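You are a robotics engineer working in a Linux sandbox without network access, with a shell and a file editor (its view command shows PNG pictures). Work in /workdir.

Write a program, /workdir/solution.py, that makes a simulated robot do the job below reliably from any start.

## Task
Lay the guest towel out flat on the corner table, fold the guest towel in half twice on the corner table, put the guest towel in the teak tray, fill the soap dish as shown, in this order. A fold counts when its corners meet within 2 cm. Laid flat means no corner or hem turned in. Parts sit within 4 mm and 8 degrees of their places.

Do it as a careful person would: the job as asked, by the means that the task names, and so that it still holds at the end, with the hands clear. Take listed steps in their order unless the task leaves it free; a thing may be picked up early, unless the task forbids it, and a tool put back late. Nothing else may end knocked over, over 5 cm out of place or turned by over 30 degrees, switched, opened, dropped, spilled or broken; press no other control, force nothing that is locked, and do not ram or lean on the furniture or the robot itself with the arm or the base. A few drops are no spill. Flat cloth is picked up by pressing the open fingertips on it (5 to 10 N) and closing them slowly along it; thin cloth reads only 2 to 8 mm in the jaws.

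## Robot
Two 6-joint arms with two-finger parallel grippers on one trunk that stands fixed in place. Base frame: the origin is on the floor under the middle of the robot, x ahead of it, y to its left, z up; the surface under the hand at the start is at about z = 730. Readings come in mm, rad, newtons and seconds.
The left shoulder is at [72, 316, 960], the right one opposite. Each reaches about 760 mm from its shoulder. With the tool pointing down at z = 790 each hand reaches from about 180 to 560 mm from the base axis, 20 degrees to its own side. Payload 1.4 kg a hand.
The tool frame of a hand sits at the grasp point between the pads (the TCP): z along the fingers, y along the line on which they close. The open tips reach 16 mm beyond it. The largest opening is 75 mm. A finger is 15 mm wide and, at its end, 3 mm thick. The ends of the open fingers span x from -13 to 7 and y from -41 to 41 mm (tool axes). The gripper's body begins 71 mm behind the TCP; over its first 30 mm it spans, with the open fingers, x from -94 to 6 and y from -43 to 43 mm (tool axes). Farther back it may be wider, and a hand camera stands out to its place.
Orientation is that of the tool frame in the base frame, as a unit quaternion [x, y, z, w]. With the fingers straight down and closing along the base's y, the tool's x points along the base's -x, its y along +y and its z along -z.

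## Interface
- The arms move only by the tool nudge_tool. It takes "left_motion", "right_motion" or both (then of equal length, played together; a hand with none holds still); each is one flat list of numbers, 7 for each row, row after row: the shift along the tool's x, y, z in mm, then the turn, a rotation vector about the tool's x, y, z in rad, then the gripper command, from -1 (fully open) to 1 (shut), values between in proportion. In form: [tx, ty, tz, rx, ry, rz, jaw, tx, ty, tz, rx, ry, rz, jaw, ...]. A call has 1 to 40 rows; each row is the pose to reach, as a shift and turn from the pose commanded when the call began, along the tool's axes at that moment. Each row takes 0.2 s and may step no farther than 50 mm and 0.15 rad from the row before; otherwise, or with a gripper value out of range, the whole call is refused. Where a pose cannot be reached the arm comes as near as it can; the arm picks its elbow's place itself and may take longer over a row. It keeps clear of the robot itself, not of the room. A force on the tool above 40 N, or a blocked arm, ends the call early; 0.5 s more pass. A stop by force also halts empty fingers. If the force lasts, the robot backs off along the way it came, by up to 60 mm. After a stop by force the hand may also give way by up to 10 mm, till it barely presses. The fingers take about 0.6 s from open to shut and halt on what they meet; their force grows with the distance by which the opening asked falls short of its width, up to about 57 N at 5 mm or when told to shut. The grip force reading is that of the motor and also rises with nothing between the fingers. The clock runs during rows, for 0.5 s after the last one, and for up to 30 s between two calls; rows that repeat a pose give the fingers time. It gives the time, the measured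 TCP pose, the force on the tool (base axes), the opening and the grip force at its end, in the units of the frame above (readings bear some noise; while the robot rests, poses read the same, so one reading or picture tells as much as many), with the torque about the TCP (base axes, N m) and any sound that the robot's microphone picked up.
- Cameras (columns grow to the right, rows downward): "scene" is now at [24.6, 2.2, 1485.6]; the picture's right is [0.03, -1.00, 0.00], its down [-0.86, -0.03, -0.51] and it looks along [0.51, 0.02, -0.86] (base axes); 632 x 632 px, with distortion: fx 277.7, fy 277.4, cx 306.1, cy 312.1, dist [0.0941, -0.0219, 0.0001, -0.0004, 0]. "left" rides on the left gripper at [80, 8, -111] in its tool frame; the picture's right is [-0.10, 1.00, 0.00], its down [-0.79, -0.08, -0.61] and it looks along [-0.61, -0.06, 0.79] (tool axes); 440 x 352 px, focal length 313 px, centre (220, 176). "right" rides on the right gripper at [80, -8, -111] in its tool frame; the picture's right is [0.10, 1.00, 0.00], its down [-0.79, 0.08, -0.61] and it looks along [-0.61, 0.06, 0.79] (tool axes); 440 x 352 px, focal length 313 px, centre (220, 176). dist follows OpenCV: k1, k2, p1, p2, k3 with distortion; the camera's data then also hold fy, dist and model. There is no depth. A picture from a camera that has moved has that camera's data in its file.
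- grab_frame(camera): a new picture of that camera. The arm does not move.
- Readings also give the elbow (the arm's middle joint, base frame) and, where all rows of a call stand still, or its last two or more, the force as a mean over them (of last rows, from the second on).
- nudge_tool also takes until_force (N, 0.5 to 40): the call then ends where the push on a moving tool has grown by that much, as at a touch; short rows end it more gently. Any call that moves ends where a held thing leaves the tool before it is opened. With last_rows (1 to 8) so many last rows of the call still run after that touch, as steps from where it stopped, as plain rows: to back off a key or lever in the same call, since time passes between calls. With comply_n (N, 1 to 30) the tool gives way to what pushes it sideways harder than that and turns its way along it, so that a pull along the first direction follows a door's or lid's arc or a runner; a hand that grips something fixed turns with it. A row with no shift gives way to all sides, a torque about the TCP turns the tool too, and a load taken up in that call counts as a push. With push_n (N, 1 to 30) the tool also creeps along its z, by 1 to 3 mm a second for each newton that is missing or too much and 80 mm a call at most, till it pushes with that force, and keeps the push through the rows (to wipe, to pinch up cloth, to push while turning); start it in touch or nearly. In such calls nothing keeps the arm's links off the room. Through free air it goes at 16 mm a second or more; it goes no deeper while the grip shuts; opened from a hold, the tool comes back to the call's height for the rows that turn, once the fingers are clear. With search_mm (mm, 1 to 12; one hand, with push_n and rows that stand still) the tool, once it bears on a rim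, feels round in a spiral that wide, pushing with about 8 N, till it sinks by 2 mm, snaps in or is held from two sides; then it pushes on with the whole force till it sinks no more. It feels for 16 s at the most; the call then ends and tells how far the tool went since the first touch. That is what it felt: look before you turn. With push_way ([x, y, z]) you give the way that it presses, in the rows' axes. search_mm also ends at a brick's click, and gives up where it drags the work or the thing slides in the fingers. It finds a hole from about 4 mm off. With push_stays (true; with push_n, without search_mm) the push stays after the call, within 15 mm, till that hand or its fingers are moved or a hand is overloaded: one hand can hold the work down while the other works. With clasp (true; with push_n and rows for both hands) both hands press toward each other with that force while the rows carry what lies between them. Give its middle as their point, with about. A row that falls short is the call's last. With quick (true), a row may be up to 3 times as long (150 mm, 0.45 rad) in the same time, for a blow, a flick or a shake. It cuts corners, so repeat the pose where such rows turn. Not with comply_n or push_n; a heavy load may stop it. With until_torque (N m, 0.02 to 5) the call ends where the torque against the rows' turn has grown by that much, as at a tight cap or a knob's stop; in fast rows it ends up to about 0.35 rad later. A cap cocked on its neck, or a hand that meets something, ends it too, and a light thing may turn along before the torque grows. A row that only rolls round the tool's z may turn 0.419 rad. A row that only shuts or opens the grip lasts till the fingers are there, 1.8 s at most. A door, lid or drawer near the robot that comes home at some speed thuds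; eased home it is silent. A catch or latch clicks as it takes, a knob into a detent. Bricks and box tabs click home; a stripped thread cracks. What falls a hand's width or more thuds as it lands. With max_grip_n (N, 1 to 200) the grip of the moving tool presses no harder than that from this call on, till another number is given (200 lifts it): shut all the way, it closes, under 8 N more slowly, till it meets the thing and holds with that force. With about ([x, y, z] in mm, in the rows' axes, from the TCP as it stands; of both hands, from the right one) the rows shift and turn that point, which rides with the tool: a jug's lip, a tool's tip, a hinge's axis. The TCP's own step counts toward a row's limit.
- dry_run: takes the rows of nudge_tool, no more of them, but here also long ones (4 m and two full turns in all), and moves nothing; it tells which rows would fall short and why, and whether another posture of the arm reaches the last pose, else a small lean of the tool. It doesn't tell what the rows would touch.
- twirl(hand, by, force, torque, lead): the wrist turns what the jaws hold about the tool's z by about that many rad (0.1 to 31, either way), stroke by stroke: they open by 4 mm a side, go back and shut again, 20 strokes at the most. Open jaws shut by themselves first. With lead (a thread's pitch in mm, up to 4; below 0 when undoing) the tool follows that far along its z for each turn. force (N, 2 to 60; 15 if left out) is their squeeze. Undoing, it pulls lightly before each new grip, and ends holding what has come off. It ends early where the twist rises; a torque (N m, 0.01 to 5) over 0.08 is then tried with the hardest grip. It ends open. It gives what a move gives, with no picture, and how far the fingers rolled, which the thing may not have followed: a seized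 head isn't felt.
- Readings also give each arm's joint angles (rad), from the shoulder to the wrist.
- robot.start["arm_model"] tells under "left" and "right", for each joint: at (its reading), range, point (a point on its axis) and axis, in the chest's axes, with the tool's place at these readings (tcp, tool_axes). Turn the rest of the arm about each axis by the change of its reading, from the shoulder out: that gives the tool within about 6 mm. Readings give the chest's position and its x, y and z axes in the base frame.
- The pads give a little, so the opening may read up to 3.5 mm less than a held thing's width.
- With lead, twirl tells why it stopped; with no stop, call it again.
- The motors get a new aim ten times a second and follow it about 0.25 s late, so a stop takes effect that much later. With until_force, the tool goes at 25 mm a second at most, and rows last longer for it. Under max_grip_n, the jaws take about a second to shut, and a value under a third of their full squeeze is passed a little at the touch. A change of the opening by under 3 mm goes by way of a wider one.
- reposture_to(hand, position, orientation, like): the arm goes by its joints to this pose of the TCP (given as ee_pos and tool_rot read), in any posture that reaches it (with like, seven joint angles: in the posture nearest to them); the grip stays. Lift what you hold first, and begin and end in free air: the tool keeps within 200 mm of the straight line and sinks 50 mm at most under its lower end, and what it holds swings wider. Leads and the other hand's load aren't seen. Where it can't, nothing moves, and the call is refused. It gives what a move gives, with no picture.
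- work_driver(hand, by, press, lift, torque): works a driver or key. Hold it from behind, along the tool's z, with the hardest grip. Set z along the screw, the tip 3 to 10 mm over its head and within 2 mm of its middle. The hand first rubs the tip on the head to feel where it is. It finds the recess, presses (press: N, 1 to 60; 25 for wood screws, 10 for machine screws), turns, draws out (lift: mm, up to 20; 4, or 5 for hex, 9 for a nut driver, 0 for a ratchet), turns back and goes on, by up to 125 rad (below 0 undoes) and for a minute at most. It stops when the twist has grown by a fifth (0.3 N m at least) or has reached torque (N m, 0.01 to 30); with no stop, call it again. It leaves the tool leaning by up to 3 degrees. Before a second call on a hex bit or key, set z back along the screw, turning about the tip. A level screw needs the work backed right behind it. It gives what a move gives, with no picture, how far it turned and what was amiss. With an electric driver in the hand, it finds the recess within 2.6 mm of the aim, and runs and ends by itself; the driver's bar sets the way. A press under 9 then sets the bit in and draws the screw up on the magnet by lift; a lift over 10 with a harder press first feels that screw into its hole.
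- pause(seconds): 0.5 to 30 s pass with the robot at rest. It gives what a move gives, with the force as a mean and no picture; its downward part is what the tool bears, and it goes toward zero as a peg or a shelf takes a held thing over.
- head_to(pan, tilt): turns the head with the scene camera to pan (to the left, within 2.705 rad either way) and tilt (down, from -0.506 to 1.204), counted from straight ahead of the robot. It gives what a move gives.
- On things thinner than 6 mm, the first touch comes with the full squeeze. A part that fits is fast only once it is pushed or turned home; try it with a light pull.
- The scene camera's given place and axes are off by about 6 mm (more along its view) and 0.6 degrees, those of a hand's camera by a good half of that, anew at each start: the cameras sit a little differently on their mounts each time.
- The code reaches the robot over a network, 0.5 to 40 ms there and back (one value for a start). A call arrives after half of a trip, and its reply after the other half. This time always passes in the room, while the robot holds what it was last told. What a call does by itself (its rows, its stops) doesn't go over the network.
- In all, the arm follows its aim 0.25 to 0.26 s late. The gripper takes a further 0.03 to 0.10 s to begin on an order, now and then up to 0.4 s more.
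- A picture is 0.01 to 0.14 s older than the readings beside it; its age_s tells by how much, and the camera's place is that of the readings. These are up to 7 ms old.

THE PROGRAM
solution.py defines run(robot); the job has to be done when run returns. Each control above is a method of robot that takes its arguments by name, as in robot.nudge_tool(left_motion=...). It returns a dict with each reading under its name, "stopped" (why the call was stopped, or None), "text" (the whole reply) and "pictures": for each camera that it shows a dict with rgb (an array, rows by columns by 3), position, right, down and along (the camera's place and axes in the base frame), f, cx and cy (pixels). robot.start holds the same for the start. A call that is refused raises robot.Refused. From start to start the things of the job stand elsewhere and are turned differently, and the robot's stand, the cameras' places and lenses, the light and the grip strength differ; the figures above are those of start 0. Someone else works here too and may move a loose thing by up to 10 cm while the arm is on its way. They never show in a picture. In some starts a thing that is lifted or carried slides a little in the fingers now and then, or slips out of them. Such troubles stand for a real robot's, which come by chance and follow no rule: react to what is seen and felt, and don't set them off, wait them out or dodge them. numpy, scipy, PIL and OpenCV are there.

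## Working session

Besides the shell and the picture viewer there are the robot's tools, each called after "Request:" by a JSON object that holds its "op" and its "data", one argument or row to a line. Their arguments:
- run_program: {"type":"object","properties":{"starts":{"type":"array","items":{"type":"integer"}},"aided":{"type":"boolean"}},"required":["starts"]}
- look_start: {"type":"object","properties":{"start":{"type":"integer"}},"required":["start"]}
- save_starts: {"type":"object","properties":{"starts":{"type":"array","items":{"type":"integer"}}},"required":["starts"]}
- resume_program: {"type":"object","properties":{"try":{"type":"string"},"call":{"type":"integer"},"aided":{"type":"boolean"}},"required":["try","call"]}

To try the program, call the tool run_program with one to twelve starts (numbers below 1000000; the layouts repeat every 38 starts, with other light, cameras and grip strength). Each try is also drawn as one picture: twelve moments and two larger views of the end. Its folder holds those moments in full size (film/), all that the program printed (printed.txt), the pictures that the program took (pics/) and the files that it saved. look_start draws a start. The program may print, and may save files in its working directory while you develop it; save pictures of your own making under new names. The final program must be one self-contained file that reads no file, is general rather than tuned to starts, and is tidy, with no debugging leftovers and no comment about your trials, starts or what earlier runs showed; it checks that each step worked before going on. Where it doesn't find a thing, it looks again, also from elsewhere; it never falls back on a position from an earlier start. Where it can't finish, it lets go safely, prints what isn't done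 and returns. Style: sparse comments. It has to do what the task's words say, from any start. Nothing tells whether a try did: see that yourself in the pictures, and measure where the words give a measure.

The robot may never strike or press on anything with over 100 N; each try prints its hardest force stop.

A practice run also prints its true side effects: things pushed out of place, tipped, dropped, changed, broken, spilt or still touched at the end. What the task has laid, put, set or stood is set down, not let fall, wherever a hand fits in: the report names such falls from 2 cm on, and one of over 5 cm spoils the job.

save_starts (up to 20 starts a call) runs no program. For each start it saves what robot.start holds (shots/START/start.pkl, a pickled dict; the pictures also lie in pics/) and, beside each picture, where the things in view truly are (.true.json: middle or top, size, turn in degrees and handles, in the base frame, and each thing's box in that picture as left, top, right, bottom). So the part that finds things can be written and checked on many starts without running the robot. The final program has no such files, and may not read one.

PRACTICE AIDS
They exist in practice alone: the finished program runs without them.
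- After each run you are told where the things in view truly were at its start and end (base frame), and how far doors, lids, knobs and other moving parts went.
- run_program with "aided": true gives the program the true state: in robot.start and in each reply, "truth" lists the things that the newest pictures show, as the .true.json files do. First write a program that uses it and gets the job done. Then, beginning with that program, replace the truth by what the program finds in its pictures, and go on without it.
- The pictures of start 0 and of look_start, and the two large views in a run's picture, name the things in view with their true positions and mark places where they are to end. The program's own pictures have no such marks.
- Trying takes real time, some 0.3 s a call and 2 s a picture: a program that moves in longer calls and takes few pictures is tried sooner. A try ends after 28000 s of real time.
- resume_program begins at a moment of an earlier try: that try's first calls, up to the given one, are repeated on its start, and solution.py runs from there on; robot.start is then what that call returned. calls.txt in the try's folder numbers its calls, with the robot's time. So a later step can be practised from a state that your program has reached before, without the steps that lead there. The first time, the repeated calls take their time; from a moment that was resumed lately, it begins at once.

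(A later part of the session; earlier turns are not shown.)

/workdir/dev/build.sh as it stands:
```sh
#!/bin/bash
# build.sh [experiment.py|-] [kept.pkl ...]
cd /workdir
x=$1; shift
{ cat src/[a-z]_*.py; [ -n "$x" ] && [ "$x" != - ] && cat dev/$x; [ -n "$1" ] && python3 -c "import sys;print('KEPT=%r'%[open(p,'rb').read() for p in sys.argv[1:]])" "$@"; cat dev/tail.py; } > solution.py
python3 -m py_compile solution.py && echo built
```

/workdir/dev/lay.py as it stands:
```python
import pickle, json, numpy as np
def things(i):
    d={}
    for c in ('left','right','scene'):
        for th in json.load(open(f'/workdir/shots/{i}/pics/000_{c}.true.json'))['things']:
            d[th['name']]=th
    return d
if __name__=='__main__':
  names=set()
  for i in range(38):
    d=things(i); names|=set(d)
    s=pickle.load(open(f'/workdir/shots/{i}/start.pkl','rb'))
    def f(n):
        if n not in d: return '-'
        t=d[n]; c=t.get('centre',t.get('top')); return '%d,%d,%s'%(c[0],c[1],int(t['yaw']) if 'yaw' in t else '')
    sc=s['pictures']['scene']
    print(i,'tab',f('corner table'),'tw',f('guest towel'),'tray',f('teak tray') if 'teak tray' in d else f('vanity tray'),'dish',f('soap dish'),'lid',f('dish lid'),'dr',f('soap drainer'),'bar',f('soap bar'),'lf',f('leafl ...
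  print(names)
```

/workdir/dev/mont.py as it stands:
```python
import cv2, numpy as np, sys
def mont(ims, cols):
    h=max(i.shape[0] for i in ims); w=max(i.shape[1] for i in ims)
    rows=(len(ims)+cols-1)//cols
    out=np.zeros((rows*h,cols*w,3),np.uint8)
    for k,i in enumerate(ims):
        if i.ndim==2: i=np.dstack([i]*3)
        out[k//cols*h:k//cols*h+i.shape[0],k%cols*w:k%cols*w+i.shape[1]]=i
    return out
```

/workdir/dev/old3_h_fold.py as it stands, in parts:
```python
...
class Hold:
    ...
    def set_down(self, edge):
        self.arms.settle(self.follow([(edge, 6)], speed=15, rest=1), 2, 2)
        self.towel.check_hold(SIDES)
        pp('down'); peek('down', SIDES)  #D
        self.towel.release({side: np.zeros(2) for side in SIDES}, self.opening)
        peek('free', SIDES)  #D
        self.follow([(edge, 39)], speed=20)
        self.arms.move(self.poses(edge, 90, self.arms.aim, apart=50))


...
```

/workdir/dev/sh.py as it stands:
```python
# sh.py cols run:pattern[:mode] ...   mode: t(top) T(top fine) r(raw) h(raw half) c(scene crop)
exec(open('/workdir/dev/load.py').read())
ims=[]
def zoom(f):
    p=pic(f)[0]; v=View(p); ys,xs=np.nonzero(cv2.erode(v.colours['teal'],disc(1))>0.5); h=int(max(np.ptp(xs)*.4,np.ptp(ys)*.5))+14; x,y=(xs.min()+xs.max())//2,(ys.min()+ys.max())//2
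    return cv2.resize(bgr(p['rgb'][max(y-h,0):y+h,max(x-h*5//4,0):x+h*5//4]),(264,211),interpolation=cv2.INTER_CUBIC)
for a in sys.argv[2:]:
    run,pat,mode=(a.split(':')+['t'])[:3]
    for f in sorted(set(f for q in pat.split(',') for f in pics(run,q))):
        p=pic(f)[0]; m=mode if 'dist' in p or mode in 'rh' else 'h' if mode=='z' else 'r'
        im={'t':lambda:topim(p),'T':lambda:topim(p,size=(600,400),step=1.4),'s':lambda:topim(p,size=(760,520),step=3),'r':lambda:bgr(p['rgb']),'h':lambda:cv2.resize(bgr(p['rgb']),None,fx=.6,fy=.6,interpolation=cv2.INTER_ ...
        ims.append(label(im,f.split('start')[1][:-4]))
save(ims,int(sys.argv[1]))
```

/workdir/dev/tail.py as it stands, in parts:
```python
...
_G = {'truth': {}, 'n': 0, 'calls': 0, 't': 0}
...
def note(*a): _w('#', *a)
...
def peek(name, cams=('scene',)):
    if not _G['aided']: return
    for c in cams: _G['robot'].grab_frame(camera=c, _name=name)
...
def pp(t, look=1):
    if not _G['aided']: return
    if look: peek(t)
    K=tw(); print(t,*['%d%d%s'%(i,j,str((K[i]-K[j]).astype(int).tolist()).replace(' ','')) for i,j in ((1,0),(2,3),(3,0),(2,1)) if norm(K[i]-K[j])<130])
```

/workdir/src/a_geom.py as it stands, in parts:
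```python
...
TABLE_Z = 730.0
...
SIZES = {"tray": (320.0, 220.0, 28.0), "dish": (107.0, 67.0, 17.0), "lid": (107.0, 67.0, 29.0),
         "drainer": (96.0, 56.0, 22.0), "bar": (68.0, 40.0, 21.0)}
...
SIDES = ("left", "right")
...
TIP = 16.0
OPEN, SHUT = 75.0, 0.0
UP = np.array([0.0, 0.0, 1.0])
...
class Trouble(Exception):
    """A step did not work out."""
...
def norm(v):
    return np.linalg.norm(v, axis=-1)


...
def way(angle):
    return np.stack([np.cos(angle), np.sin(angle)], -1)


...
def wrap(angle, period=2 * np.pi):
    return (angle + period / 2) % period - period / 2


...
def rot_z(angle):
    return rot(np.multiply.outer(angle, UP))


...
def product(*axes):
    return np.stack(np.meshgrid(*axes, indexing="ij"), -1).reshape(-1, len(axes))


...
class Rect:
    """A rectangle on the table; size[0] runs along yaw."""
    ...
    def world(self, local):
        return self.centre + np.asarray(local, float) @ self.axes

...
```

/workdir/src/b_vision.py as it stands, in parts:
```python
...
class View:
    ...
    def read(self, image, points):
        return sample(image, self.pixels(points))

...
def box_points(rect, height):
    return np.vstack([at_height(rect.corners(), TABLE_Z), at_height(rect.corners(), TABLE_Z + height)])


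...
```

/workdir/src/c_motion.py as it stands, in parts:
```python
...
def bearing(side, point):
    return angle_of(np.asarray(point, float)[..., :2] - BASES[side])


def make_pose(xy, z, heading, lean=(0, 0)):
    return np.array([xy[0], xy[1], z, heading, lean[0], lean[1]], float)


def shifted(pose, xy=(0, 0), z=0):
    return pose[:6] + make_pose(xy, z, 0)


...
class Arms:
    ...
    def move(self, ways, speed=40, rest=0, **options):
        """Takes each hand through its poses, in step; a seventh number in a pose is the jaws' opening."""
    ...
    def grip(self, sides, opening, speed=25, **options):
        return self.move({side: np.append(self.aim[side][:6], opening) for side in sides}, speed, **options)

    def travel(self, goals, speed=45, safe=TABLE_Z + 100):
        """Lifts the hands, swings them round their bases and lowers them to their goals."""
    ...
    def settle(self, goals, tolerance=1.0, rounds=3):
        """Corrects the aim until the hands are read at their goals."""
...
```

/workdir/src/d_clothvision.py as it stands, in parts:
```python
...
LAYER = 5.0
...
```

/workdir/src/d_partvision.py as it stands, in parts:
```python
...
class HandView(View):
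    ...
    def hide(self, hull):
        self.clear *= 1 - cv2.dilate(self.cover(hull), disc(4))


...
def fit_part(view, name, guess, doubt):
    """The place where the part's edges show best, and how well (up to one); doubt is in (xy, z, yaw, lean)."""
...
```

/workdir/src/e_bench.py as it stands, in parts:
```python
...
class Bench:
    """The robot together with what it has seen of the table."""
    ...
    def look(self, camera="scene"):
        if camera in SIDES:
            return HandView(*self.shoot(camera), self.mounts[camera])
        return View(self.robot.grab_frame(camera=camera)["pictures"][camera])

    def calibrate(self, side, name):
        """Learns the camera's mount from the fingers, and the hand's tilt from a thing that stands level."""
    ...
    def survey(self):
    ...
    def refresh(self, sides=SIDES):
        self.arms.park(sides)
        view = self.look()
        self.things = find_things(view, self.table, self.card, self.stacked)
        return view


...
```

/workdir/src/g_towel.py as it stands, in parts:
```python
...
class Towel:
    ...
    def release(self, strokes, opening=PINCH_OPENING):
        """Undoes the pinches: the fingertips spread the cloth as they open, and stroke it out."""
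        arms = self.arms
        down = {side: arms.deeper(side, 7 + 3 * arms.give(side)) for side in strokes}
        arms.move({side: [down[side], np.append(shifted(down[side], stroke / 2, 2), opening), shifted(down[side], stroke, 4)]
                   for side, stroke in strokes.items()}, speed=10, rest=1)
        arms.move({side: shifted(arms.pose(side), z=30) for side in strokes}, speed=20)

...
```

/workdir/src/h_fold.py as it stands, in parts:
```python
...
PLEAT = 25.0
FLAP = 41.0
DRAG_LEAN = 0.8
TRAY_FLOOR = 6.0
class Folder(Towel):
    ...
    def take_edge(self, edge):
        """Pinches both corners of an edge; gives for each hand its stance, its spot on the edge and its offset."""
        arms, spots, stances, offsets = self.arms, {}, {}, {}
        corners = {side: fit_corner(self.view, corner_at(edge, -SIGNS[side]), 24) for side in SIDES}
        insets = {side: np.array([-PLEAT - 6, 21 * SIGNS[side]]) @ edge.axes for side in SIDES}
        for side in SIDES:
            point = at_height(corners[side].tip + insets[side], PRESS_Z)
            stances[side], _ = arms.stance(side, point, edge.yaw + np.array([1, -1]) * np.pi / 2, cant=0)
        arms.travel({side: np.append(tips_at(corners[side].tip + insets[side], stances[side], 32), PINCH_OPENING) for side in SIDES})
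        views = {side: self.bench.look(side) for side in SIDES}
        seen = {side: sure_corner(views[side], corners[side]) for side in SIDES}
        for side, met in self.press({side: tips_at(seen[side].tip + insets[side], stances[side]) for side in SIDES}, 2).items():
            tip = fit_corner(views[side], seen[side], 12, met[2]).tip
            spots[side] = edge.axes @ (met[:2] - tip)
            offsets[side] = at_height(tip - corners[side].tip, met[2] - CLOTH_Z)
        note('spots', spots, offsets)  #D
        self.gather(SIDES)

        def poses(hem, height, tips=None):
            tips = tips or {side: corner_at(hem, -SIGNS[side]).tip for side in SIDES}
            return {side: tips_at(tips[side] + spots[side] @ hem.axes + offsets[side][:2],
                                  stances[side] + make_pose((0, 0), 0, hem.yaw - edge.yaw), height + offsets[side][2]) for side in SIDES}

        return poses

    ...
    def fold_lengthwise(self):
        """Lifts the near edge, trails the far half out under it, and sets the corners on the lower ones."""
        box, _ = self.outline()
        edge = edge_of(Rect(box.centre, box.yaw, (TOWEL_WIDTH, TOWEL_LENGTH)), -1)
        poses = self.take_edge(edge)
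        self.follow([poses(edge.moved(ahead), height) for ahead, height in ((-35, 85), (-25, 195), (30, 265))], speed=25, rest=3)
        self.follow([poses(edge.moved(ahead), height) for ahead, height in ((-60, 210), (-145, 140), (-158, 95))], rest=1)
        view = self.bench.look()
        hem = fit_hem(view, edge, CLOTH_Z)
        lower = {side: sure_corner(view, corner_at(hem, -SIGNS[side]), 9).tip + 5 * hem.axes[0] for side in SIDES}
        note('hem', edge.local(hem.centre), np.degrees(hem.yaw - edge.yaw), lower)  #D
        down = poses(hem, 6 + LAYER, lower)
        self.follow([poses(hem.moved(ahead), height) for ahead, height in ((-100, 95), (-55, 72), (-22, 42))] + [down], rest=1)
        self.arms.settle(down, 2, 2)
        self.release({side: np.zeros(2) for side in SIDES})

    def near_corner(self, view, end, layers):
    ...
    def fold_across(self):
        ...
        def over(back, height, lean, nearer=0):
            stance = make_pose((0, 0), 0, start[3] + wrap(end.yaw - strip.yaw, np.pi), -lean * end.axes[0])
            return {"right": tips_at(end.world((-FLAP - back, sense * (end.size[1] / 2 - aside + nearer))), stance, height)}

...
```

View /workdir/v/s.png

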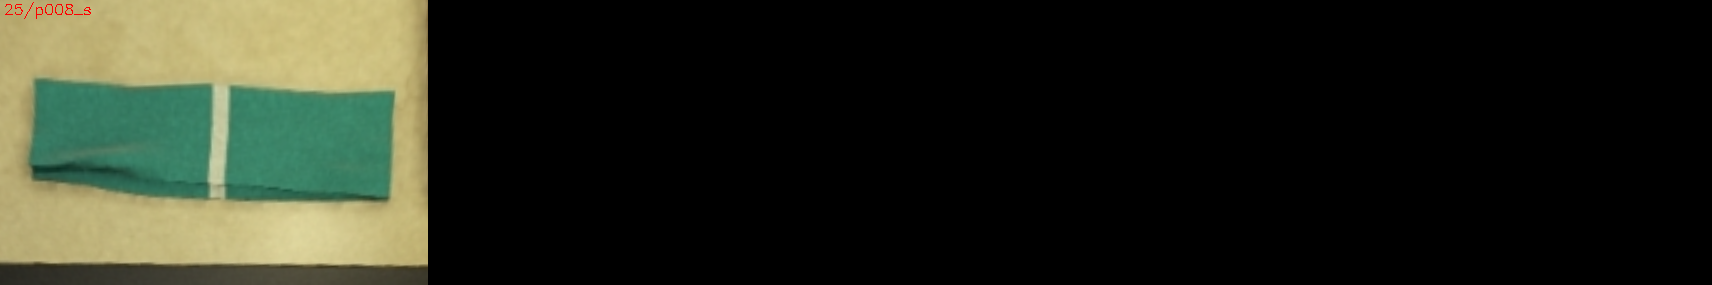

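```bash
cd /workdir; python3 - <<'EOF'
p='/workdir/src/h_fold.py'; s=open(p).read()
s=s.replace("spots[side] = edge.axes @ (met[:2] - tip)","spots[side] = np.array([-PLEAT, (met[:2] - tip) @ edge.axes[1]])")
s=s.replace(", 9).tip + 5 * hem.axes[0] for",", 9).tip for")
s=s.replace("down = poses(hem, 6 + LAYER, lower)","down = poses(hem, 26, lower)")
s=s.replace("((-100, 95), (-55, 72), (-22, 42))","((-100, 95), (-50, 75), (-12, 48))")
s=s.replace("        self.release({side: np.zeros(2) for side in SIDES})\n","        pp('down'); peek('down', SIDES)  #D\n        self.arms.grip(SIDES, OPEN, speed=15, rest=1)\n        peek('open', SIDES)  #D\n")
s=s.replace("FLAP = 41.0\n","")
s=s.replace("end.world((-FLAP - back,","end.world((33 * lean - 62 - back,")
open(p,'w').write(s)
import json,glob
f=sorted(glob.glob('shots/25/**/*scene*.true.json',recursive=True))[0]
for t in json.load(open(f)): print(json.dumps({k:v for k,v in t.items() if k!='box'})[:400])
EOF
grep -n -i "goal\|place" start0/pics/000_scene.json | head -5; python3 dev/sh.py 3 049_start25:002,003,004:r 2>&1 | tail -1; grep -n "def pics" -A3 dev/load.py
```

```text
13:def pics(run,pat): return sorted(glob.glob('/workdir/runs/%s/p*%s*.pkl'%(run if '_' in run else run+'_*',pat)))
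14-def topim(p,c=None,size=(760,520),step=2,z=733):
15-    v=View(p)
16-    if c is None:Traceback (most recent call last):
  File "<stdin>", line 12, in <module>
AttributeError: 'str' object has no attribute 'items'
```

View /workdir/v/s.png

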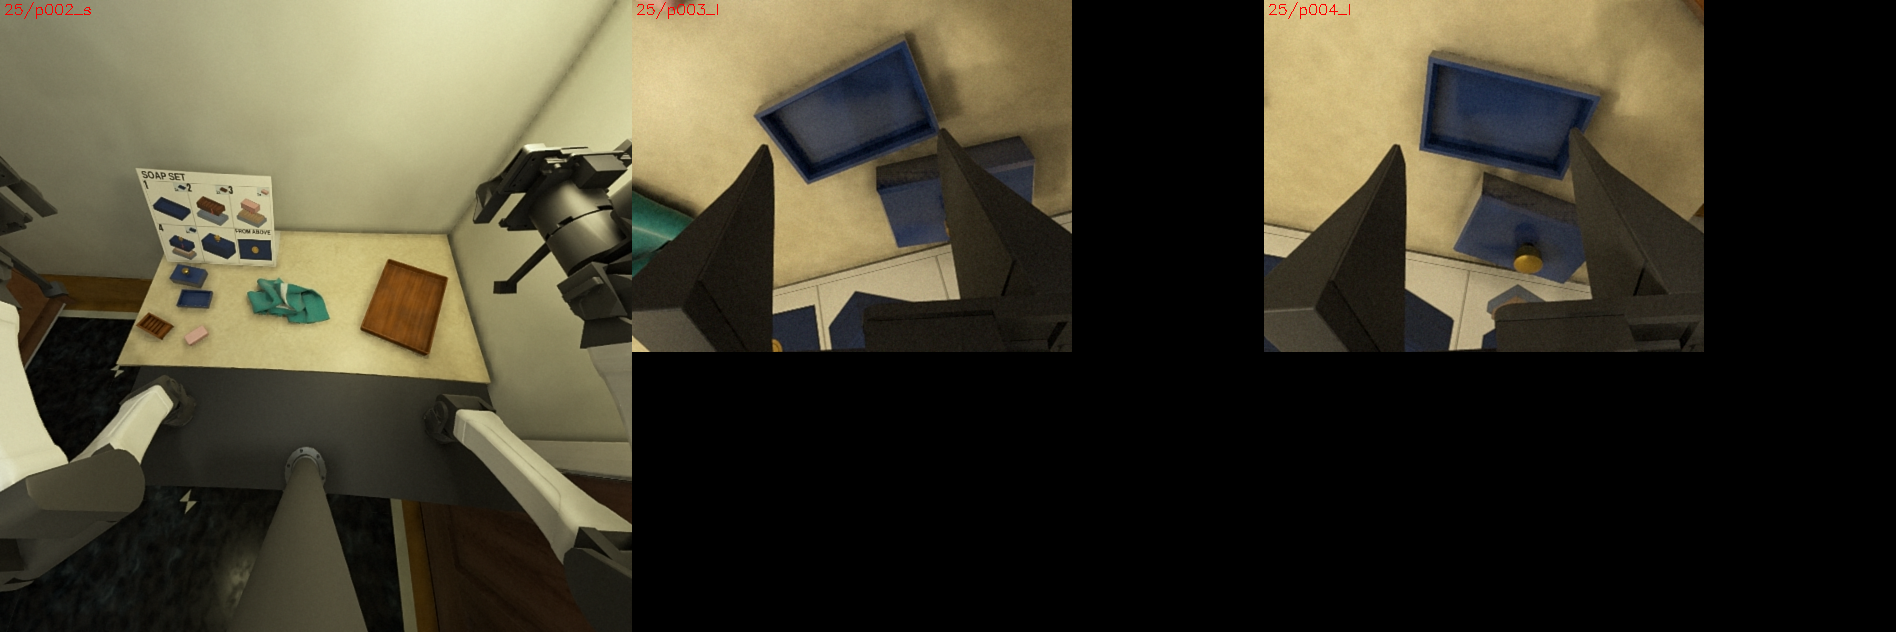

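```bash
cd /workdir; python3 - <<'EOF'
import json,glob
f=sorted(glob.glob('shots/25/**/*scene*.true.json',recursive=True))[0]
d=json.load(open(f)); print(d.keys())
for t in d['things']:
    if 'soap' in t['name'] or 'lid' in t['name']: print(json.dumps({k:v for k,v in t.items() if 'box' not in k})[:300])
for n in range(38):
    T={}
    for f in glob.glob('shots/%d/**/*.true.json'%n,recursive=True):
        for t in json.load(open(f))['things']: T[t['name']]=t
    print(n,*['%d,%d,%d'%(*T[k]['middle'][:2],T[k][[q for q in T[k] if 'turn' in q][0]]%180) if k in T else '-' for k in ('soap dish','soap drainer','soap bar','dish lid')],end=' | ' if n%2==0 else '\n')
EOF
```

```text
dict_keys(['time_s', 'things'])
{"name": "soap drainer", "centre": [321.0, 520.0, 741.0], "size": [96.0, 56.0, 22.0], "yaw": 65.0, "tilt": 0, "foot_top_z": [730.0, 752.0]}
{"name": "soap bar", "centre": [294.0, 379.0, 740.0], "size": [68.0, 40.0, 21.0], "yaw": 132.0, "tilt": 0, "foot_top_z": [730.0, 751.0]}
{"name": "dish lid", "centre": [526.0, 464.0, 756.0], "size": [107.0, 67.0, 53.0], "yaw": -100.0, "tilt": 0, "foot_top_z": [730.0, 783.0]}
{"name": "soap dish", "centre": [432.0, 420.0, 738.0], "size": [107.0, 67.0, 17.0], "yaw": -90.0, "tilt": 0, "foot_top_z": [730.0, 747.0]}Traceback (most recent call last):
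  File "<stdin>", line 10, in <module>
KeyError: 'middle'
```

```bash
cd /workdir; python3 - <<'EOF'
import json,glob,cv2
for n in range(38):
    T={}
    for f in glob.glob('shots/%d/**/*.true.json'%n,recursive=True):
        for t in json.load(open(f))['things']: T[t['name']]=t
    print(n,*['%d,%d,%d'%(*T[k]['centre'][:2],T[k]['yaw']%180) if k in T else '-' for k in ('soap dish','soap drainer','soap bar','dish lid')],end=' | ' if n%2==0 else '\n')
a=cv2.imread(glob.glob('shots/0/**/*scene*.png',recursive=True)[0])[155:275,92:260]; cv2.imwrite('v/s.png',cv2.resize(a,None,fx=4,fy=4,interpolation=cv2.INTER_CUBIC))
EOF
```

```text
0 482,470,90 390,518,91 401,311,179 571,436,83 | 1 482,370,90 369,357,108 361,225,69 578,353,75
2 432,220,90 317,299,66 333,147,138 533,249,95 | 3 432,470,90 276,323,158 364,575,174 530,416,110
4 482,170,90 280,-1,100 418,25,93 572,206,96 | 5 482,270,90 325,295,110 410,160,48 572,136,92
6 532,420,90 358,315,72 565,299,147 620,420,85 | 7 482,320,90 353,409,59 363,204,145 582,391,95
8 482,270,90 394,239,100 297,307,40 578,267,93 | 9 482,370,90 368,417,177 323,280,47 570,356,84
10 432,320,90 322,196,147 271,344,172 524,268,81 | 11 432,320,90 388,196,122 290,169,77 523,383,95
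12 432,220,90 274,104,73 363,331,3 530,250,90 | 13 432,370,90 296,470,155 311,271,85 533,403,86
14 - 588,66,118 493,106,54 527,-98,139 | 15 482,320,90 310,277,111 464,425,11 576,357,88
16 - 421,508,173 575,323,80 618,570,85 | 17 432,470,90 289,532,136 341,408,176 541,511,86
18 382,70,90 236,17,20 227,117,94 481,4,112 | 19 - 399,346,52 371,181,146 630,238,93
20 432,320,90 272,406,65 377,197,153 530,231,107 | 21 382,270,90 229,205,58 375,122,179 484,373,101
22 532,420,90 421,345,6 414,438,98 626,314,96 | 23 482,470,90 385,325,167 276,402,74 574,371,82
24 532,370,90 427,374,97 325,306,85 624,316,101 | 25 432,420,90 321,520,65 294,379,132 526,464,80
26 432,320,90 305,369,118 314,250,73 528,359,84 | 27 432,320,90 389,190,97 338,355,118 532,281,96
28 482,270,90 343,185,120 376,379,163 577,204,81 | 29 482,270,90 365,315,22 319,125,56 568,215,86
30 482,320,90 333,427,28 382,180,15 580,275,77 | 31 432,20,90 327,115,64 286,-11,62 526,-84,82
32 432,220,90 312,137,116 328,262,4 544,207,88 | 33 482,270,90 380,316,59 317,165,160 585,303,97
34 432,320,90 304,397,152 379,198,50 531,355,82 | 35 482,170,90 346,197,102 299,83,99 580,170,90
36 432,320,90 308,305,109 331,182,88 538,333,96 | 37 532,370,90 403,471,146 421,339,102 619,411,90
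```

View /workdir/v/s.png

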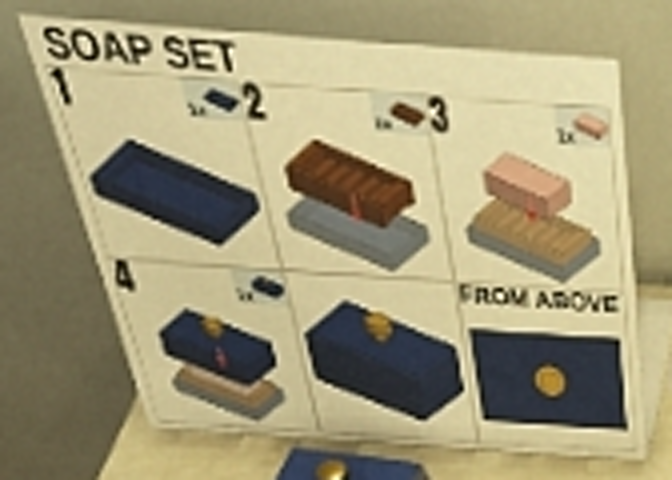

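```bash
cd /workdir; cat > src/f_parts.py <<'EOF'
# ---------------------------------------------------------------- the soap set

SEATS = {"drainer": 4.0, "bar": 19.0, "lid": 17.0}
GRIP_HEIGHTS = {"drainer": 11.0, "bar": 9.0, "lid": 36.0}
GRIP_WIDTHS = {"drainer": 56.0, "bar": 40.0, "lid": 20.0}
HOVER = 24.0


class Part:
    """One part of the soap set, moved by the left hand; a place is the pose of a thing's foot."""

    def __init__(self, bench, name):
        self.bench, self.arms, self.name = bench, bench.arms, name
        self.opening = min(GRIP_WIDTHS[name] + 22, OPEN)
        self.offset, self.turn, self.lean = np.zeros(3), 0.0, 0.0

    def hand_at(self, place, above=0):
        heading = place[3] + self.turn
        pose = make_pose(place, place[2] + above, heading, self.lean * way(heading))
        pose[:3] += rot_z(heading) @ self.offset
        pose[3] = bearing("left", pose) + wrap(heading - bearing("left", pose))
        return pose

    def choose_grip(self, *places):
        """Finds a grip that suits all places; gives them, each turned the way round that it is to be met."""
        options = []
        for turn, lean in product(np.arange(8 if self.name == "lid" else 1) * np.pi / 8, np.arange(-0.3, 0.71, 0.05)):
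            self.turn, self.lean = turn, lean
            self.offset = np.array([0, 0, GRIP_HEIGHTS[self.name] + 7]) - (TIP - 7) * np.array([np.sin(lean), 0, -np.cos(lean)])
            cost, chosen = abs(lean) + 0.1 * abs(turn - np.pi / 2), []
            for place in places:
                ways = [place, place + make_pose((0, 0), 0, np.pi)]
                slack = np.min([self.arms.slack("left", [self.hand_at(one, above) for one in ways]) for above in (-5, 45)], 0)
                cost += 0.1 * max(8 - slack.max(), 0)
                chosen.append(ways[slack.argmax()])
            options.append((cost, turn, lean, self.offset, chosen))
        cost, self.turn, self.lean, self.offset, chosen = min(options, key=lambda option: option[0])
        note('grip', self.name, cost, np.degrees(self.turn), self.lean)  #D
        return chosen

    def locate(self, name, place):
        """Finds a thing in the hand's own reckoning, from the posture in which it is to be met."""
        pose = self.hand_at(place, 62 - GRIP_HEIGHTS[self.name])
        self.arms.travel({"left": np.append(shifted(pose, -25 * way(pose[3])), OPEN)})
        found, fit = fit_part(self.bench.look("left"), name, place, (42, 20, 0.25, 0.02))
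        note('locate', name, found[:3] - place[:3], np.degrees(found[3:] - place[3:]), fit)  #D
        if fit < 0.3:
            raise Trouble(f"the {name} is not where it was")
        return found

    def held(self, view, doubt):
        """Where the part is in the fingers."""
        if abs(view.gap - GRIP_WIDTHS[self.name]) > 7:
            raise Trouble(f"the {self.name} is not in the fingers")
        hand = view.hand
        guess = np.append(hand[:3] - rot_z(hand[3]) @ self.offset, [hand[3] - self.turn, 0, 0])
        place, fit = fit_part(view, self.name, guess, doubt)
        note('held', place[:3] - guess[:3], np.degrees(place[3:] - guess[3:]), fit)  #D
        self.offset, self.turn = rot_z(-hand[3]) @ (hand - place)[:3], hand[3] - place[3]
        return place

    def pick(self, place):
        arms = self.arms
        place = self.locate(self.name, place)
        arms.move({"left": self.hand_at(place, HOVER + 4)}, speed=20, rest=1)
        found, fit = fit_part(self.bench.look("left"), self.name, place, (9, 4, 0.07, 0.02))
        note('again', found[:3] - place[:3], fit)  #D
        if fit < 0.25:
            raise Trouble(f"the {self.name} is not where it was")
        arms.grip(["left"], self.opening)
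        arms.settle({"left": self.hand_at(found, HOVER)}, 1.5, 2)
        arms.move({"left": shifted(arms.aim["left"], z=-HOVER)}, speed=10)
        arms.settle({"left": self.hand_at(found)}, 1.5, 1)
        arms.grip(["left"], SHUT, speed=OPEN, rest=3, max_grip_n=30)
        arms.move({"left": shifted(arms.aim["left"], z=45)}, speed=15, rest=1)
        self.held(self.bench.look("left"), (9, 3, 0.13, 0.05))

    def let_go(self):
        self.arms.grip(["left"], self.opening, speed=OPEN, rest=2, max_grip_n=200)
        peek('free', ['left'])  #D
        self.arms.move({"left": shifted(self.arms.aim["left"], z=45)}, speed=15)

    def set_aside(self, spot):
        rect = self.bench.things[self.name]
        start, goal = self.choose_grip(*(make_pose(one.centre, TABLE_Z, one.yaw) for one in (rect, spot)))
        self.pick(start)
        self.arms.travel({"left": self.hand_at(goal, HOVER)}, speed=30)
        self.arms.move({"left": self.hand_at(goal, -10)}, speed=8, rest=1)
        self.let_go()

    def line_up(self, dish):
        """Brings the held part right over the dish; gives the hand's pose once it is seated."""
        arms = self.arms
        for _ in range(6):
            view = self.bench.look("left")
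            place = self.held(view, (9, 1, 0.07, 0.05))
            view.hide(box_points(Rect(place, place[3], SIZES[self.name]), SIZES[self.name][2]) + UP * (place[2] - TABLE_Z))
            seen, fit = fit_part(view, "dish", dish, (9, 0.5, 0.03, 0.01))
            seat = self.hand_at(seen, SEATS[self.name])
            miss = shifted(seat, z=HOVER) - view.hand
            note('dish', seen[:3] - dish[:3], fit, 'miss', miss[:3], np.degrees(miss[3:]), 'true', rel(self.name))  #D
            if fit < 0.15:
                raise Trouble("the dish is not where it was")
            if max(norm(miss[:2]), 45 * abs(miss[3])) < 1:
                break
            arms.settle({"left": shifted(seat, z=HOVER)}, 0.6, 3)
        return seat

    def stack(self):
        """Puts the part into or on to the dish."""
        arms, things = self.arms, self.bench.things
        start, dish = self.choose_grip(*(make_pose(things[name].centre, TABLE_Z, things[name].yaw) for name in (self.name, "dish")))
        dish = self.locate("dish", dish)
        self.pick(start)
        arms.travel({"left": self.hand_at(dish, SEATS[self.name] + HOVER + 6)}, speed=30, safe=TABLE_Z + 125)
        seat = self.line_up(dish)
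        arms.move({"left": shifted(arms.aim["left"], z=seat[2] - arms.pose("left")[2] - 5)}, speed=5, rest=1)
        note('down', arms.pose('left')[:3] - seat[:3], 'true', rel(self.name))  #D
        if arms.pose("left")[2] - seat[2] > 4:
            arms.move({"left": arms.aim["left"]}, rest=2, push_n=6, search_mm=4)
            note('searched', arms.pose('left')[:3] - seat[:3], 'true', rel(self.name))  #D
        self.let_go()


EOF
cat >> dev/tail.py <<'EOF'
NM={'drainer':'soap drainer','bar':'soap bar','lid':'dish lid','dish':'soap dish'}
def rel(n):
    if not _G['aided']: return ''
    a,d=_G['truth'][NM[n]],_G['truth']['soap dish']
    return '%d,%d z%d y%d t%d'%(a['centre'][0]-d['centre'][0],a['centre'][1]-d['centre'][1],a['foot_top_z'][0]-730,wrap(a['yaw']-d['yaw'],180),a['tilt'])
EOF
cat > dev/x27.py <<'EOF'
def experiment(robot):
    b=Bench(robot); b.survey(); b.calibrate('left','dish')
    for n in SEATS:
        b.refresh(); Part(b,n).stack(); b.stacked.append(n); peek('after',['left']); print(n,rel(n))
    b.refresh(); print(*[rel(n) for n in SEATS],sep=' | ')
EOF
dev/build.sh x27.py
```

```text
built
```

Request:
{"op": "run_program", "data": {
  "starts": [25,16,18],
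  "aided": true
}}

```text
start 25: the program ran to its end; ended at 130 s after 92 calls; force stops 0; side effects: soap lid is still touched; picture: runs/064_start25/film.png
truly, at the start (base frame, mm): guest towel middle [436.0, 102.0, 753.0], its own corners [[485.0, 196.0, 733.0], [386.0, 62.0, 733.0], [380.0, -64.0, 733.0], [536.0, 188.0, 733.0]], 23% lying open; corner table top [495.0, 30.0, 730.0], turned -90.0 degrees; soap drainer middle [321.0, 520.0, 741.0], turned 65.0 degrees; soap bar middle [294.0, 379.0, 740.0], turned 132.0 degrees; dish lid middle [526.0, 464.0, 756.0], turned -100.0 degrees; soap dish middle [432.0, 420.0, 738.0], turned -90.0 degrees
truly, at the end (base frame, mm): guest towel middle [436.0, 102.0, 753.0], its own corners [[485.0, 196.0, 733.0], [386.0, 62.0, 733.0], [380.0, -64.0, 733.0], [536.0, 188.0, 733.0]], 23% lying open; vanity tray top [450.0, -325.0, 736.0], turned -112.0 degrees; soap drainer middle [431.0, 419.0, 746.0], turned 90.0 degrees; dish lid middle [433.0, 420.0, 801.0], turned 90.0 degrees; soap dish middle [432.0, 420.0, 738.0], turned -90.0 degrees; leaflet middle [692.0, 360.0, 863.0], turned -90.0 degrees
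drainer 1,-1 z5 y0 t0
bar 0,1 z19 y0 t0
<run_path>.Trouble: the dish is not where it was
calls 92 sim 130.4 real 197

start 16: the program ran to its end; ended at 153 s after 95 calls; force stops 0; side effects: none; picture: runs/064_start16/film.png
truly, at the start (base frame, mm): guest towel middle [521.0, 103.0, 753.0], its own corners [[582.0, 192.0, 733.0], [467.0, 72.0, 733.0], [448.0, -56.0, 733.0], [627.0, 181.0, 733.0]], 24% lying open; vanity tray top [504.0, -228.0, 736.0], turned -97.0 degrees; soap drainer middle [421.0, 508.0, 741.0], turned 173.0 degrees; soap bar middle [575.0, 323.0, 740.0], turned -100.0 degrees; dish lid middle [618.0, 570.0, 756.0], turned -95.0 degrees; teak tray middle [504.0, -228.0, 744.0], turned -97.0 degrees
truly, at the end (base frame, mm): guest towel middle [521.0, 103.0, 753.0], its own corners [[582.0, 192.0, 733.0], [467.0, 72.0, 733.0], [448.0, -56.0, 733.0], [627.0, 181.0, 733.0]], 24% lying open; vanity tray top [504.0, -228.0, 736.0], turned -97.0 degrees; soap drainer middle [529.0, 471.0, 746.0], turned 89.0 degrees; soap bar middle [527.0, 469.0, 759.0], turned -91.0 degrees; dish lid middle [618.0, 570.0, 756.0], turned -95.0 degrees; soap dish middle [530.0, 470.0, 738.0], turned -91.0 degrees; leaflet middle [772.0, 412.0, 863.0], turned -89.0 degrees
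drainer -1,-1 z5 y0 t4
bar -3,-1 z19 y0 t0
<run_path>.Trouble: the dish is not where it was
calls 95 sim 153.2 real 257

start 18: the program ran to its end; ended at 55 s after 34 calls; force stops 0; side effects: soap drainer is still touched; picture: runs/064_start18/film.png
truly, at the start (base frame, mm): guest towel middle [364.0, -277.0, 753.0], its own corners [[400.0, -176.0, 733.0], [320.0, -321.0, 733.0], [334.0, -449.0, 733.0], [446.0, -170.0, 733.0]], 24% lying open; vanity tray top [341.0, -630.0, 736.0], turned -94.0 degrees; soap drainer middle [236.0, 17.0, 741.0], turned 20.0 degrees; soap bar middle [227.0, 117.0, 740.0], turned 94.0 degrees; dish lid middle [481.0, 4.0, 756.0], turned -68.0 degrees; soap dish middle [382.0, 70.0, 738.0], turned -90.0 degrees
truly, at the end (base frame, mm): guest towel middle [364.0, -277.0, 753.0], its own corners [[400.0, -176.0, 733.0], [320.0, -321.0, 733.0], [334.0, -449.0, 733.0], [446.0, -170.0, 733.0]], 24% lying open; vanity tray top [341.0, -630.0, 736.0], turned -94.0 degrees; soap drainer middle [378.0, 67.0, 758.0], turned 90.0 degrees; soap bar middle [227.0, 117.0, 740.0], turned 94.0 degrees; dish lid middle [481.0, 4.0, 756.0], turned -68.0 degrees; soap dish middle [382.0, 70.0, 738.0], turned -90.0 degrees; leaflet middle [642.0, 10.0, 863.0], turned -90.0 degrees
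<run_path>.Trouble: the dish is not where it was
calls 34 sim 54.7 real 73
```

```bash
cd /workdir; grep -hE "^# |!!|Error" runs/064_start25/log.txt | grep -v calib | tr -s ' ' | sed 's/\[ /[/g' | cut -c1-330 | head -40
```

```text
# grip drainer 0.16 0.0 -0.0
# locate dish [-15.3 -0.1 -3.1] [-0.1 0.6 0.2] 0.78
# locate drainer [-15.5 4.4 -4. ] [0. -0.1 -0.3] 0.73
# again [-1.2 -1. 0.8] 0.83
# held [0.5 0.3 1.6] [0.2 -0.9 0.9] 0.63
# held [1.1 1.7 -5.2] [-0.1 0.4 4.6] 0.8
# dish [-0.9 -0. 0. ] 0.45 miss [-2.9 -1.8 -2.3] [0.3 -0. -0.1] true 3,-1 z28 y0 t4
# held [-0.2 0. 0. ] [0. -0.1 4.8] 0.8
# dish [-1.1 1.1 0. ] 0.63 miss [0.4 1.1 0.3] [-0.1 0.1 0.1] true 0,-3 z25 y0 t4
# held [-0.4 0.1 -0. ] [-0.1 0.3 4.3] 0.81
# dish [-1.1 1.3 0.2] 0.64 miss [0.1 0.7 0.3] [0. -0.2 -0.1] true 0,-2 z24 y0 t4
# down [0.1 0.2 2.7] true 1,-1 z5 y0 t4
# grip bar 0.16 0.0 -0.0
# locate dish [-16.5 -0.2 -3.1] [0.1 0.5 0. ] 0.6
# locate bar [-12.7 1. 1.2] [-2.2 -0.3 0.5] 0.74
# again [0.2 -1.1 0.2] 0.74
# held [-0.3 0.2 -0.2] [-0.3 -0.2 0.5] 0.8
# held [0.8 1.2 0.5] [0. 0.1 0.6] 0.55
# dish [-0.6 0. 0.1] 0.72 miss [-1.9 -1. -7.4] [0.4 -0.1 -0.3] true 3,-1 z50 y0 t1
# held [-0.1 -0.5 0.4] [-0.1 -0.2 -0.4] 0.71
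# dish [-0.9 1.1 0.2] 0.76 miss [0.4 2. 0.8] [-0.2 0.1 0.3] true 0,-2 z42 y1 t1
# held [0.1 0.4 0.1] [-0. -0.2 -0.3] 0.79
# dish [-0.9 0.1 0.2] 0.71 miss [-0.1 -1.9 -0.6] [-0.2 0.1 -0.1] true 1,0 z43 y1 t1
# held [-0.2 0.3 -0.1] [0.2 -0.4 -0.4] 0.76
# dish [-0. 0.2 0.4] 0.74 miss [0.4 -0. -0.1] [-0.2 -0.1 0.2] true 0,0 z43 y0 t1
# down [0.9 1.5 -0.3] true 2,0 z19 y0 t1
# grip lid 0.08 45.0 -0.0
# locate dish [-16. -4. 2.2] [1. 0.4 -0. ] 0.53
# locate lid [-14.8 -2. -1. ] [2.4 0.8 0.2] 0.71
# again [-0.9 3.5 -0.5] 0.77
# held [1.6 0. 3.9] [0.4 0.3 -0.6] 0.77
# held [-0.8 0.4 0. ] [0. -1.3 -0.9] 0.69
# dish [0. 0. 0.] 0.0 miss [0.5 0.6 -4.2] [-0.4 0. 0.2] true 1,0 z43 y0 t2
```

```bash
cd /workdir; ls; ls src dev; wc -l src/*; cat dev/build.sh; cat dev/tail.py; cat dev/x27.py
```

```text
__pycache__
dev
pics
runs
shots
solution.py
src
start0
v
dev:
base0.py
build.sh
col.py
dishfits.pkl
e1.py
e2.py
e3.py
e4.py
e5.py
e6.py
e7.py
feas.py
fit0.py
kin0.py
lamp.py
lay.py
lg.sh
load.py
mont.py
old2_g_towel.py
old2_h_fold.py
old3_h_fold.py
old_c_motion.py
old_d_clothvision.py
old_g_towel.py
old_h_fold.py
pairs.py
sh.py
show.py
slim.py
t30.py
t31.py
t32.py
t33.py
t34.py
t_corner.py
t_guard.py
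t_guard2.py
t_guard3.py
t_guard4.py
t_pair.py
t_pair2.py
t_pair3.py
t_pair4.py
t_part.py
t_site.py
t_survey.py
tail.py
tops.py
vb.sh
x1.py
x10.py
x11.py
x12.py
x13.py
x14.py
x15.py
x16.py
x17.py
x18.py
x19.py
x2.py
x20.py
x21.py
x22.py
x23.py
x24.py
x25.py
x26.py
x27.py
x3.py
x4.py
x5.py
x6.py
x7.py
x8.py
x9.py
z.py

src:
a_geom.py
b_vision.py
c_motion.py
d_clothvision.py
d_partvision.py
e_bench.py
f_parts.py
g_towel.py
h_fold.py
  154 src/a_geom.py
  195 src/b_vision.py
  237 src/c_motion.py
  109 src/d_clothvision.py
  117 src/d_partvision.py
  127 src/e_bench.py
  124 src/f_parts.py
  225 src/g_towel.py
  137 src/h_fold.py
 1425 total
#!/bin/bash
# build.sh [experiment.py|-] [kept.pkl ...]
cd /workdir
x=$1; shift
{ cat src/[a-z]_*.py; [ -n "$x" ] && [ "$x" != - ] && cat dev/$x; [ -n "$1" ] && python3 -c "import sys;print('KEPT=%r'%[open(p,'rb').read() for p in sys.argv[1:]])" "$@"; cat dev/tail.py; } > solution.py
python3 -m py_compile solution.py && echo built


# ================================================================ development only
import pickle as _pk, time as _tm, traceback as _tb
np.set_printoptions(precision=1, suppress=True, linewidth=200)
_G = {'truth': {}, 'n': 0, 'calls': 0, 't': 0}
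def _w(*a):
    with open('log.txt', 'a') as f: print(*[round(float(x), 2) if isinstance(x, (float, np.floating)) else x for x in a], file=f)
def note(*a): _w('#', *a)
def tw():
    t = _G['truth'].get('guest towel')
    return t and np.array(t['own_corners'])
def peek(name, cams=('scene',)):
    if not _G['aided']: return
    for c in cams: _G['robot'].grab_frame(camera=c, _name=name)
def keep(name, **state):
    for v in state.values(): pass
    _w('@ keep', name, 'call', _G['calls'])
    _pk.dump((_G['calls'], _freeze(state)), open('keep_%s.pkl' % name, 'wb'))
def _freeze(o):
    if isinstance(o, _Proxy): return ('__robot',)
    if isinstance(o, View): return None
    if isinstance(o, dict): return {k: _freeze(v) for k, v in o.items()}
    if isinstance(o, (list, tuple)): return type(o)(_freeze(v) for v in o)
    if hasattr(o, '__dict__') and type(o).__name__ in globals(): return ('__obj', type(o).__name__, id(o), _freeze(o.__dict__))
    return o
def _thaw(o, seen):
    if isinstance(o, tuple) and len(o) and isinstance(o[0], str) and o[0] == '__robot': return _G['robot']
    if isinstance(o, tuple) and len(o) and isinstance(o[0], str) and o[0] == '__obj':
        if o[2] not in seen:
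            seen[o[2]] = object.__new__(globals()[o[1]]); seen[o[2]].__dict__.update(_thaw(o[3], seen))
        return seen[o[2]]
    if isinstance(o, dict): return {k: _thaw(v, seen) for k, v in o.items()}
    if isinstance(o, (list, tuple)): return type(o)(_thaw(v, seen) for v in o)
    return o
def restore():
    S = [(n, _thaw(s, {})) for n, s in map(_pk.loads, KEPT)]
    _G['calls'], s = min(S, key=lambda o: abs([v for v in o[1].values() if hasattr(v, 'arms')][0].arms.reading['time_s'] - _G['robot'].start['time_s'])); return s
class _Proxy:
    def __init__(s, r): s._r = r; s.start = r.start; s.Refused = r.Refused; s._see(r.start)
    def _see(s, r): _G['truth'].update({t['name']: t for t in r.get('truth') or []})
    def __getattr__(s, name):
        def call(_name='', **kw):
            t0 = _tm.time(); r = getattr(s._r, name)(**kw); s._see(r); _G['calls'] += 1
            if name == 'grab_frame':
                _G['n'] += 1; c = kw['camera']; fn = 'p%03d_%s%s' % (_G['n'], c[0], _name and '_' + _name)
                p = dict(r['pictures'][c]); p['rgb'] = cv2.imencode('.png', p['rgb'])[1]
                _pk.dump((p, r.get('truth'), _G.get('last')), open(fn + '.pkl', 'wb'))
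                t = [t for t in r.get('truth') or [] if t['name'] == 'guest towel']
                _w('%d pic' % _G['calls'], fn, *([str(np.array(t[0]['own_corners']).astype(int).tolist()).replace(' ', ''), t[0]['lies_open'], t[0]['top_z']] if t and c == 'scene' else []))
            else:
                _G['last'] = {k: v for k, v in r.items() if k not in ('pictures', 'text', 'truth')}; _G['t'] = r['time_s']
                o = ['%d t%.0f' % (_G['calls'], r['time_s']), '' if name == 'nudge_tool' else name]
                for h in SIDES:
                    if h + '_motion' in kw or kw.get('hand') == h:
                        p = pose_of(h, r[h + '_ee_pos'], Rotation.from_quat(r[h + '_tool_rot']).as_matrix())
                        o += [h[0], 'n%d' % (len(kw.get(h + '_motion', [])) // 7), p[:3], np.degrees(p[3:]).round().astype(int), 'F', np.round(r[h + '_ft_force']).astype(int), 'g', r[h + '_finger_gap']]
                odd = [l for l in r['text'].split('\n') if not l.startswith(('time_s', 'left_', 'right_', 'chest', 'head', 'left joints allow', 'right joints allow', 'hardest', 'stops so'))]
                _w(*o, *(['!!', r['stopped'], odd] if odd or r['stopped'] else []))
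            return r
        return call
_main = globals().get('experiment') or run
def run(robot):
    _G['aided'] = 'truth' in robot.start; _G['robot'] = _Proxy(robot); t0 = _tm.time()
    try: _main(_G['robot'])
    except Exception:
        _w(_tb.format_exc()); print(_tb.format_exc().split("\n")[-2][-90:])
    print('calls', _G['calls'], 'sim', _G['t'], 'real', int(_tm.time() - t0))
def pairs(t=''):
    K = tw()
    if K is not None: note('PAIRS', t, '3-0', K[3]-K[0], '2-1', K[2]-K[1], '1-0', K[1]-K[0], 'max', int(norm(K[:,None]-K).max()))
def pp(t, look=1):
    if not _G['aided']: return
    if look: peek(t)
    K=tw(); print(t,*['%d%d%s'%(i,j,str((K[i]-K[j]).astype(int).tolist()).replace(' ','')) for i,j in ((1,0),(2,3),(3,0),(2,1)) if norm(K[i]-K[j])<130])
NM={'drainer':'soap drainer','bar':'soap bar','lid':'dish lid','dish':'soap dish'}
def rel(n):
    if not _G['aided']: return ''
    a,d=_G['truth'][NM[n]],_G['truth']['soap dish']
    return '%d,%d z%d y%d t%d'%(a['centre'][0]-d['centre'][0],a['centre'][1]-d['centre'][1],a['foot_top_z'][0]-730,wrap(a['yaw']-d['yaw'],180),a['tilt'])
def experiment(robot):
    b=Bench(robot); b.survey(); b.calibrate('left','dish')
    for n in SEATS:
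        b.refresh(); Part(b,n).stack(); b.stacked.append(n); peek('after',['left']); print(n,rel(n))
    b.refresh(); print(*[rel(n) for n in SEATS],sep=' | ')
```

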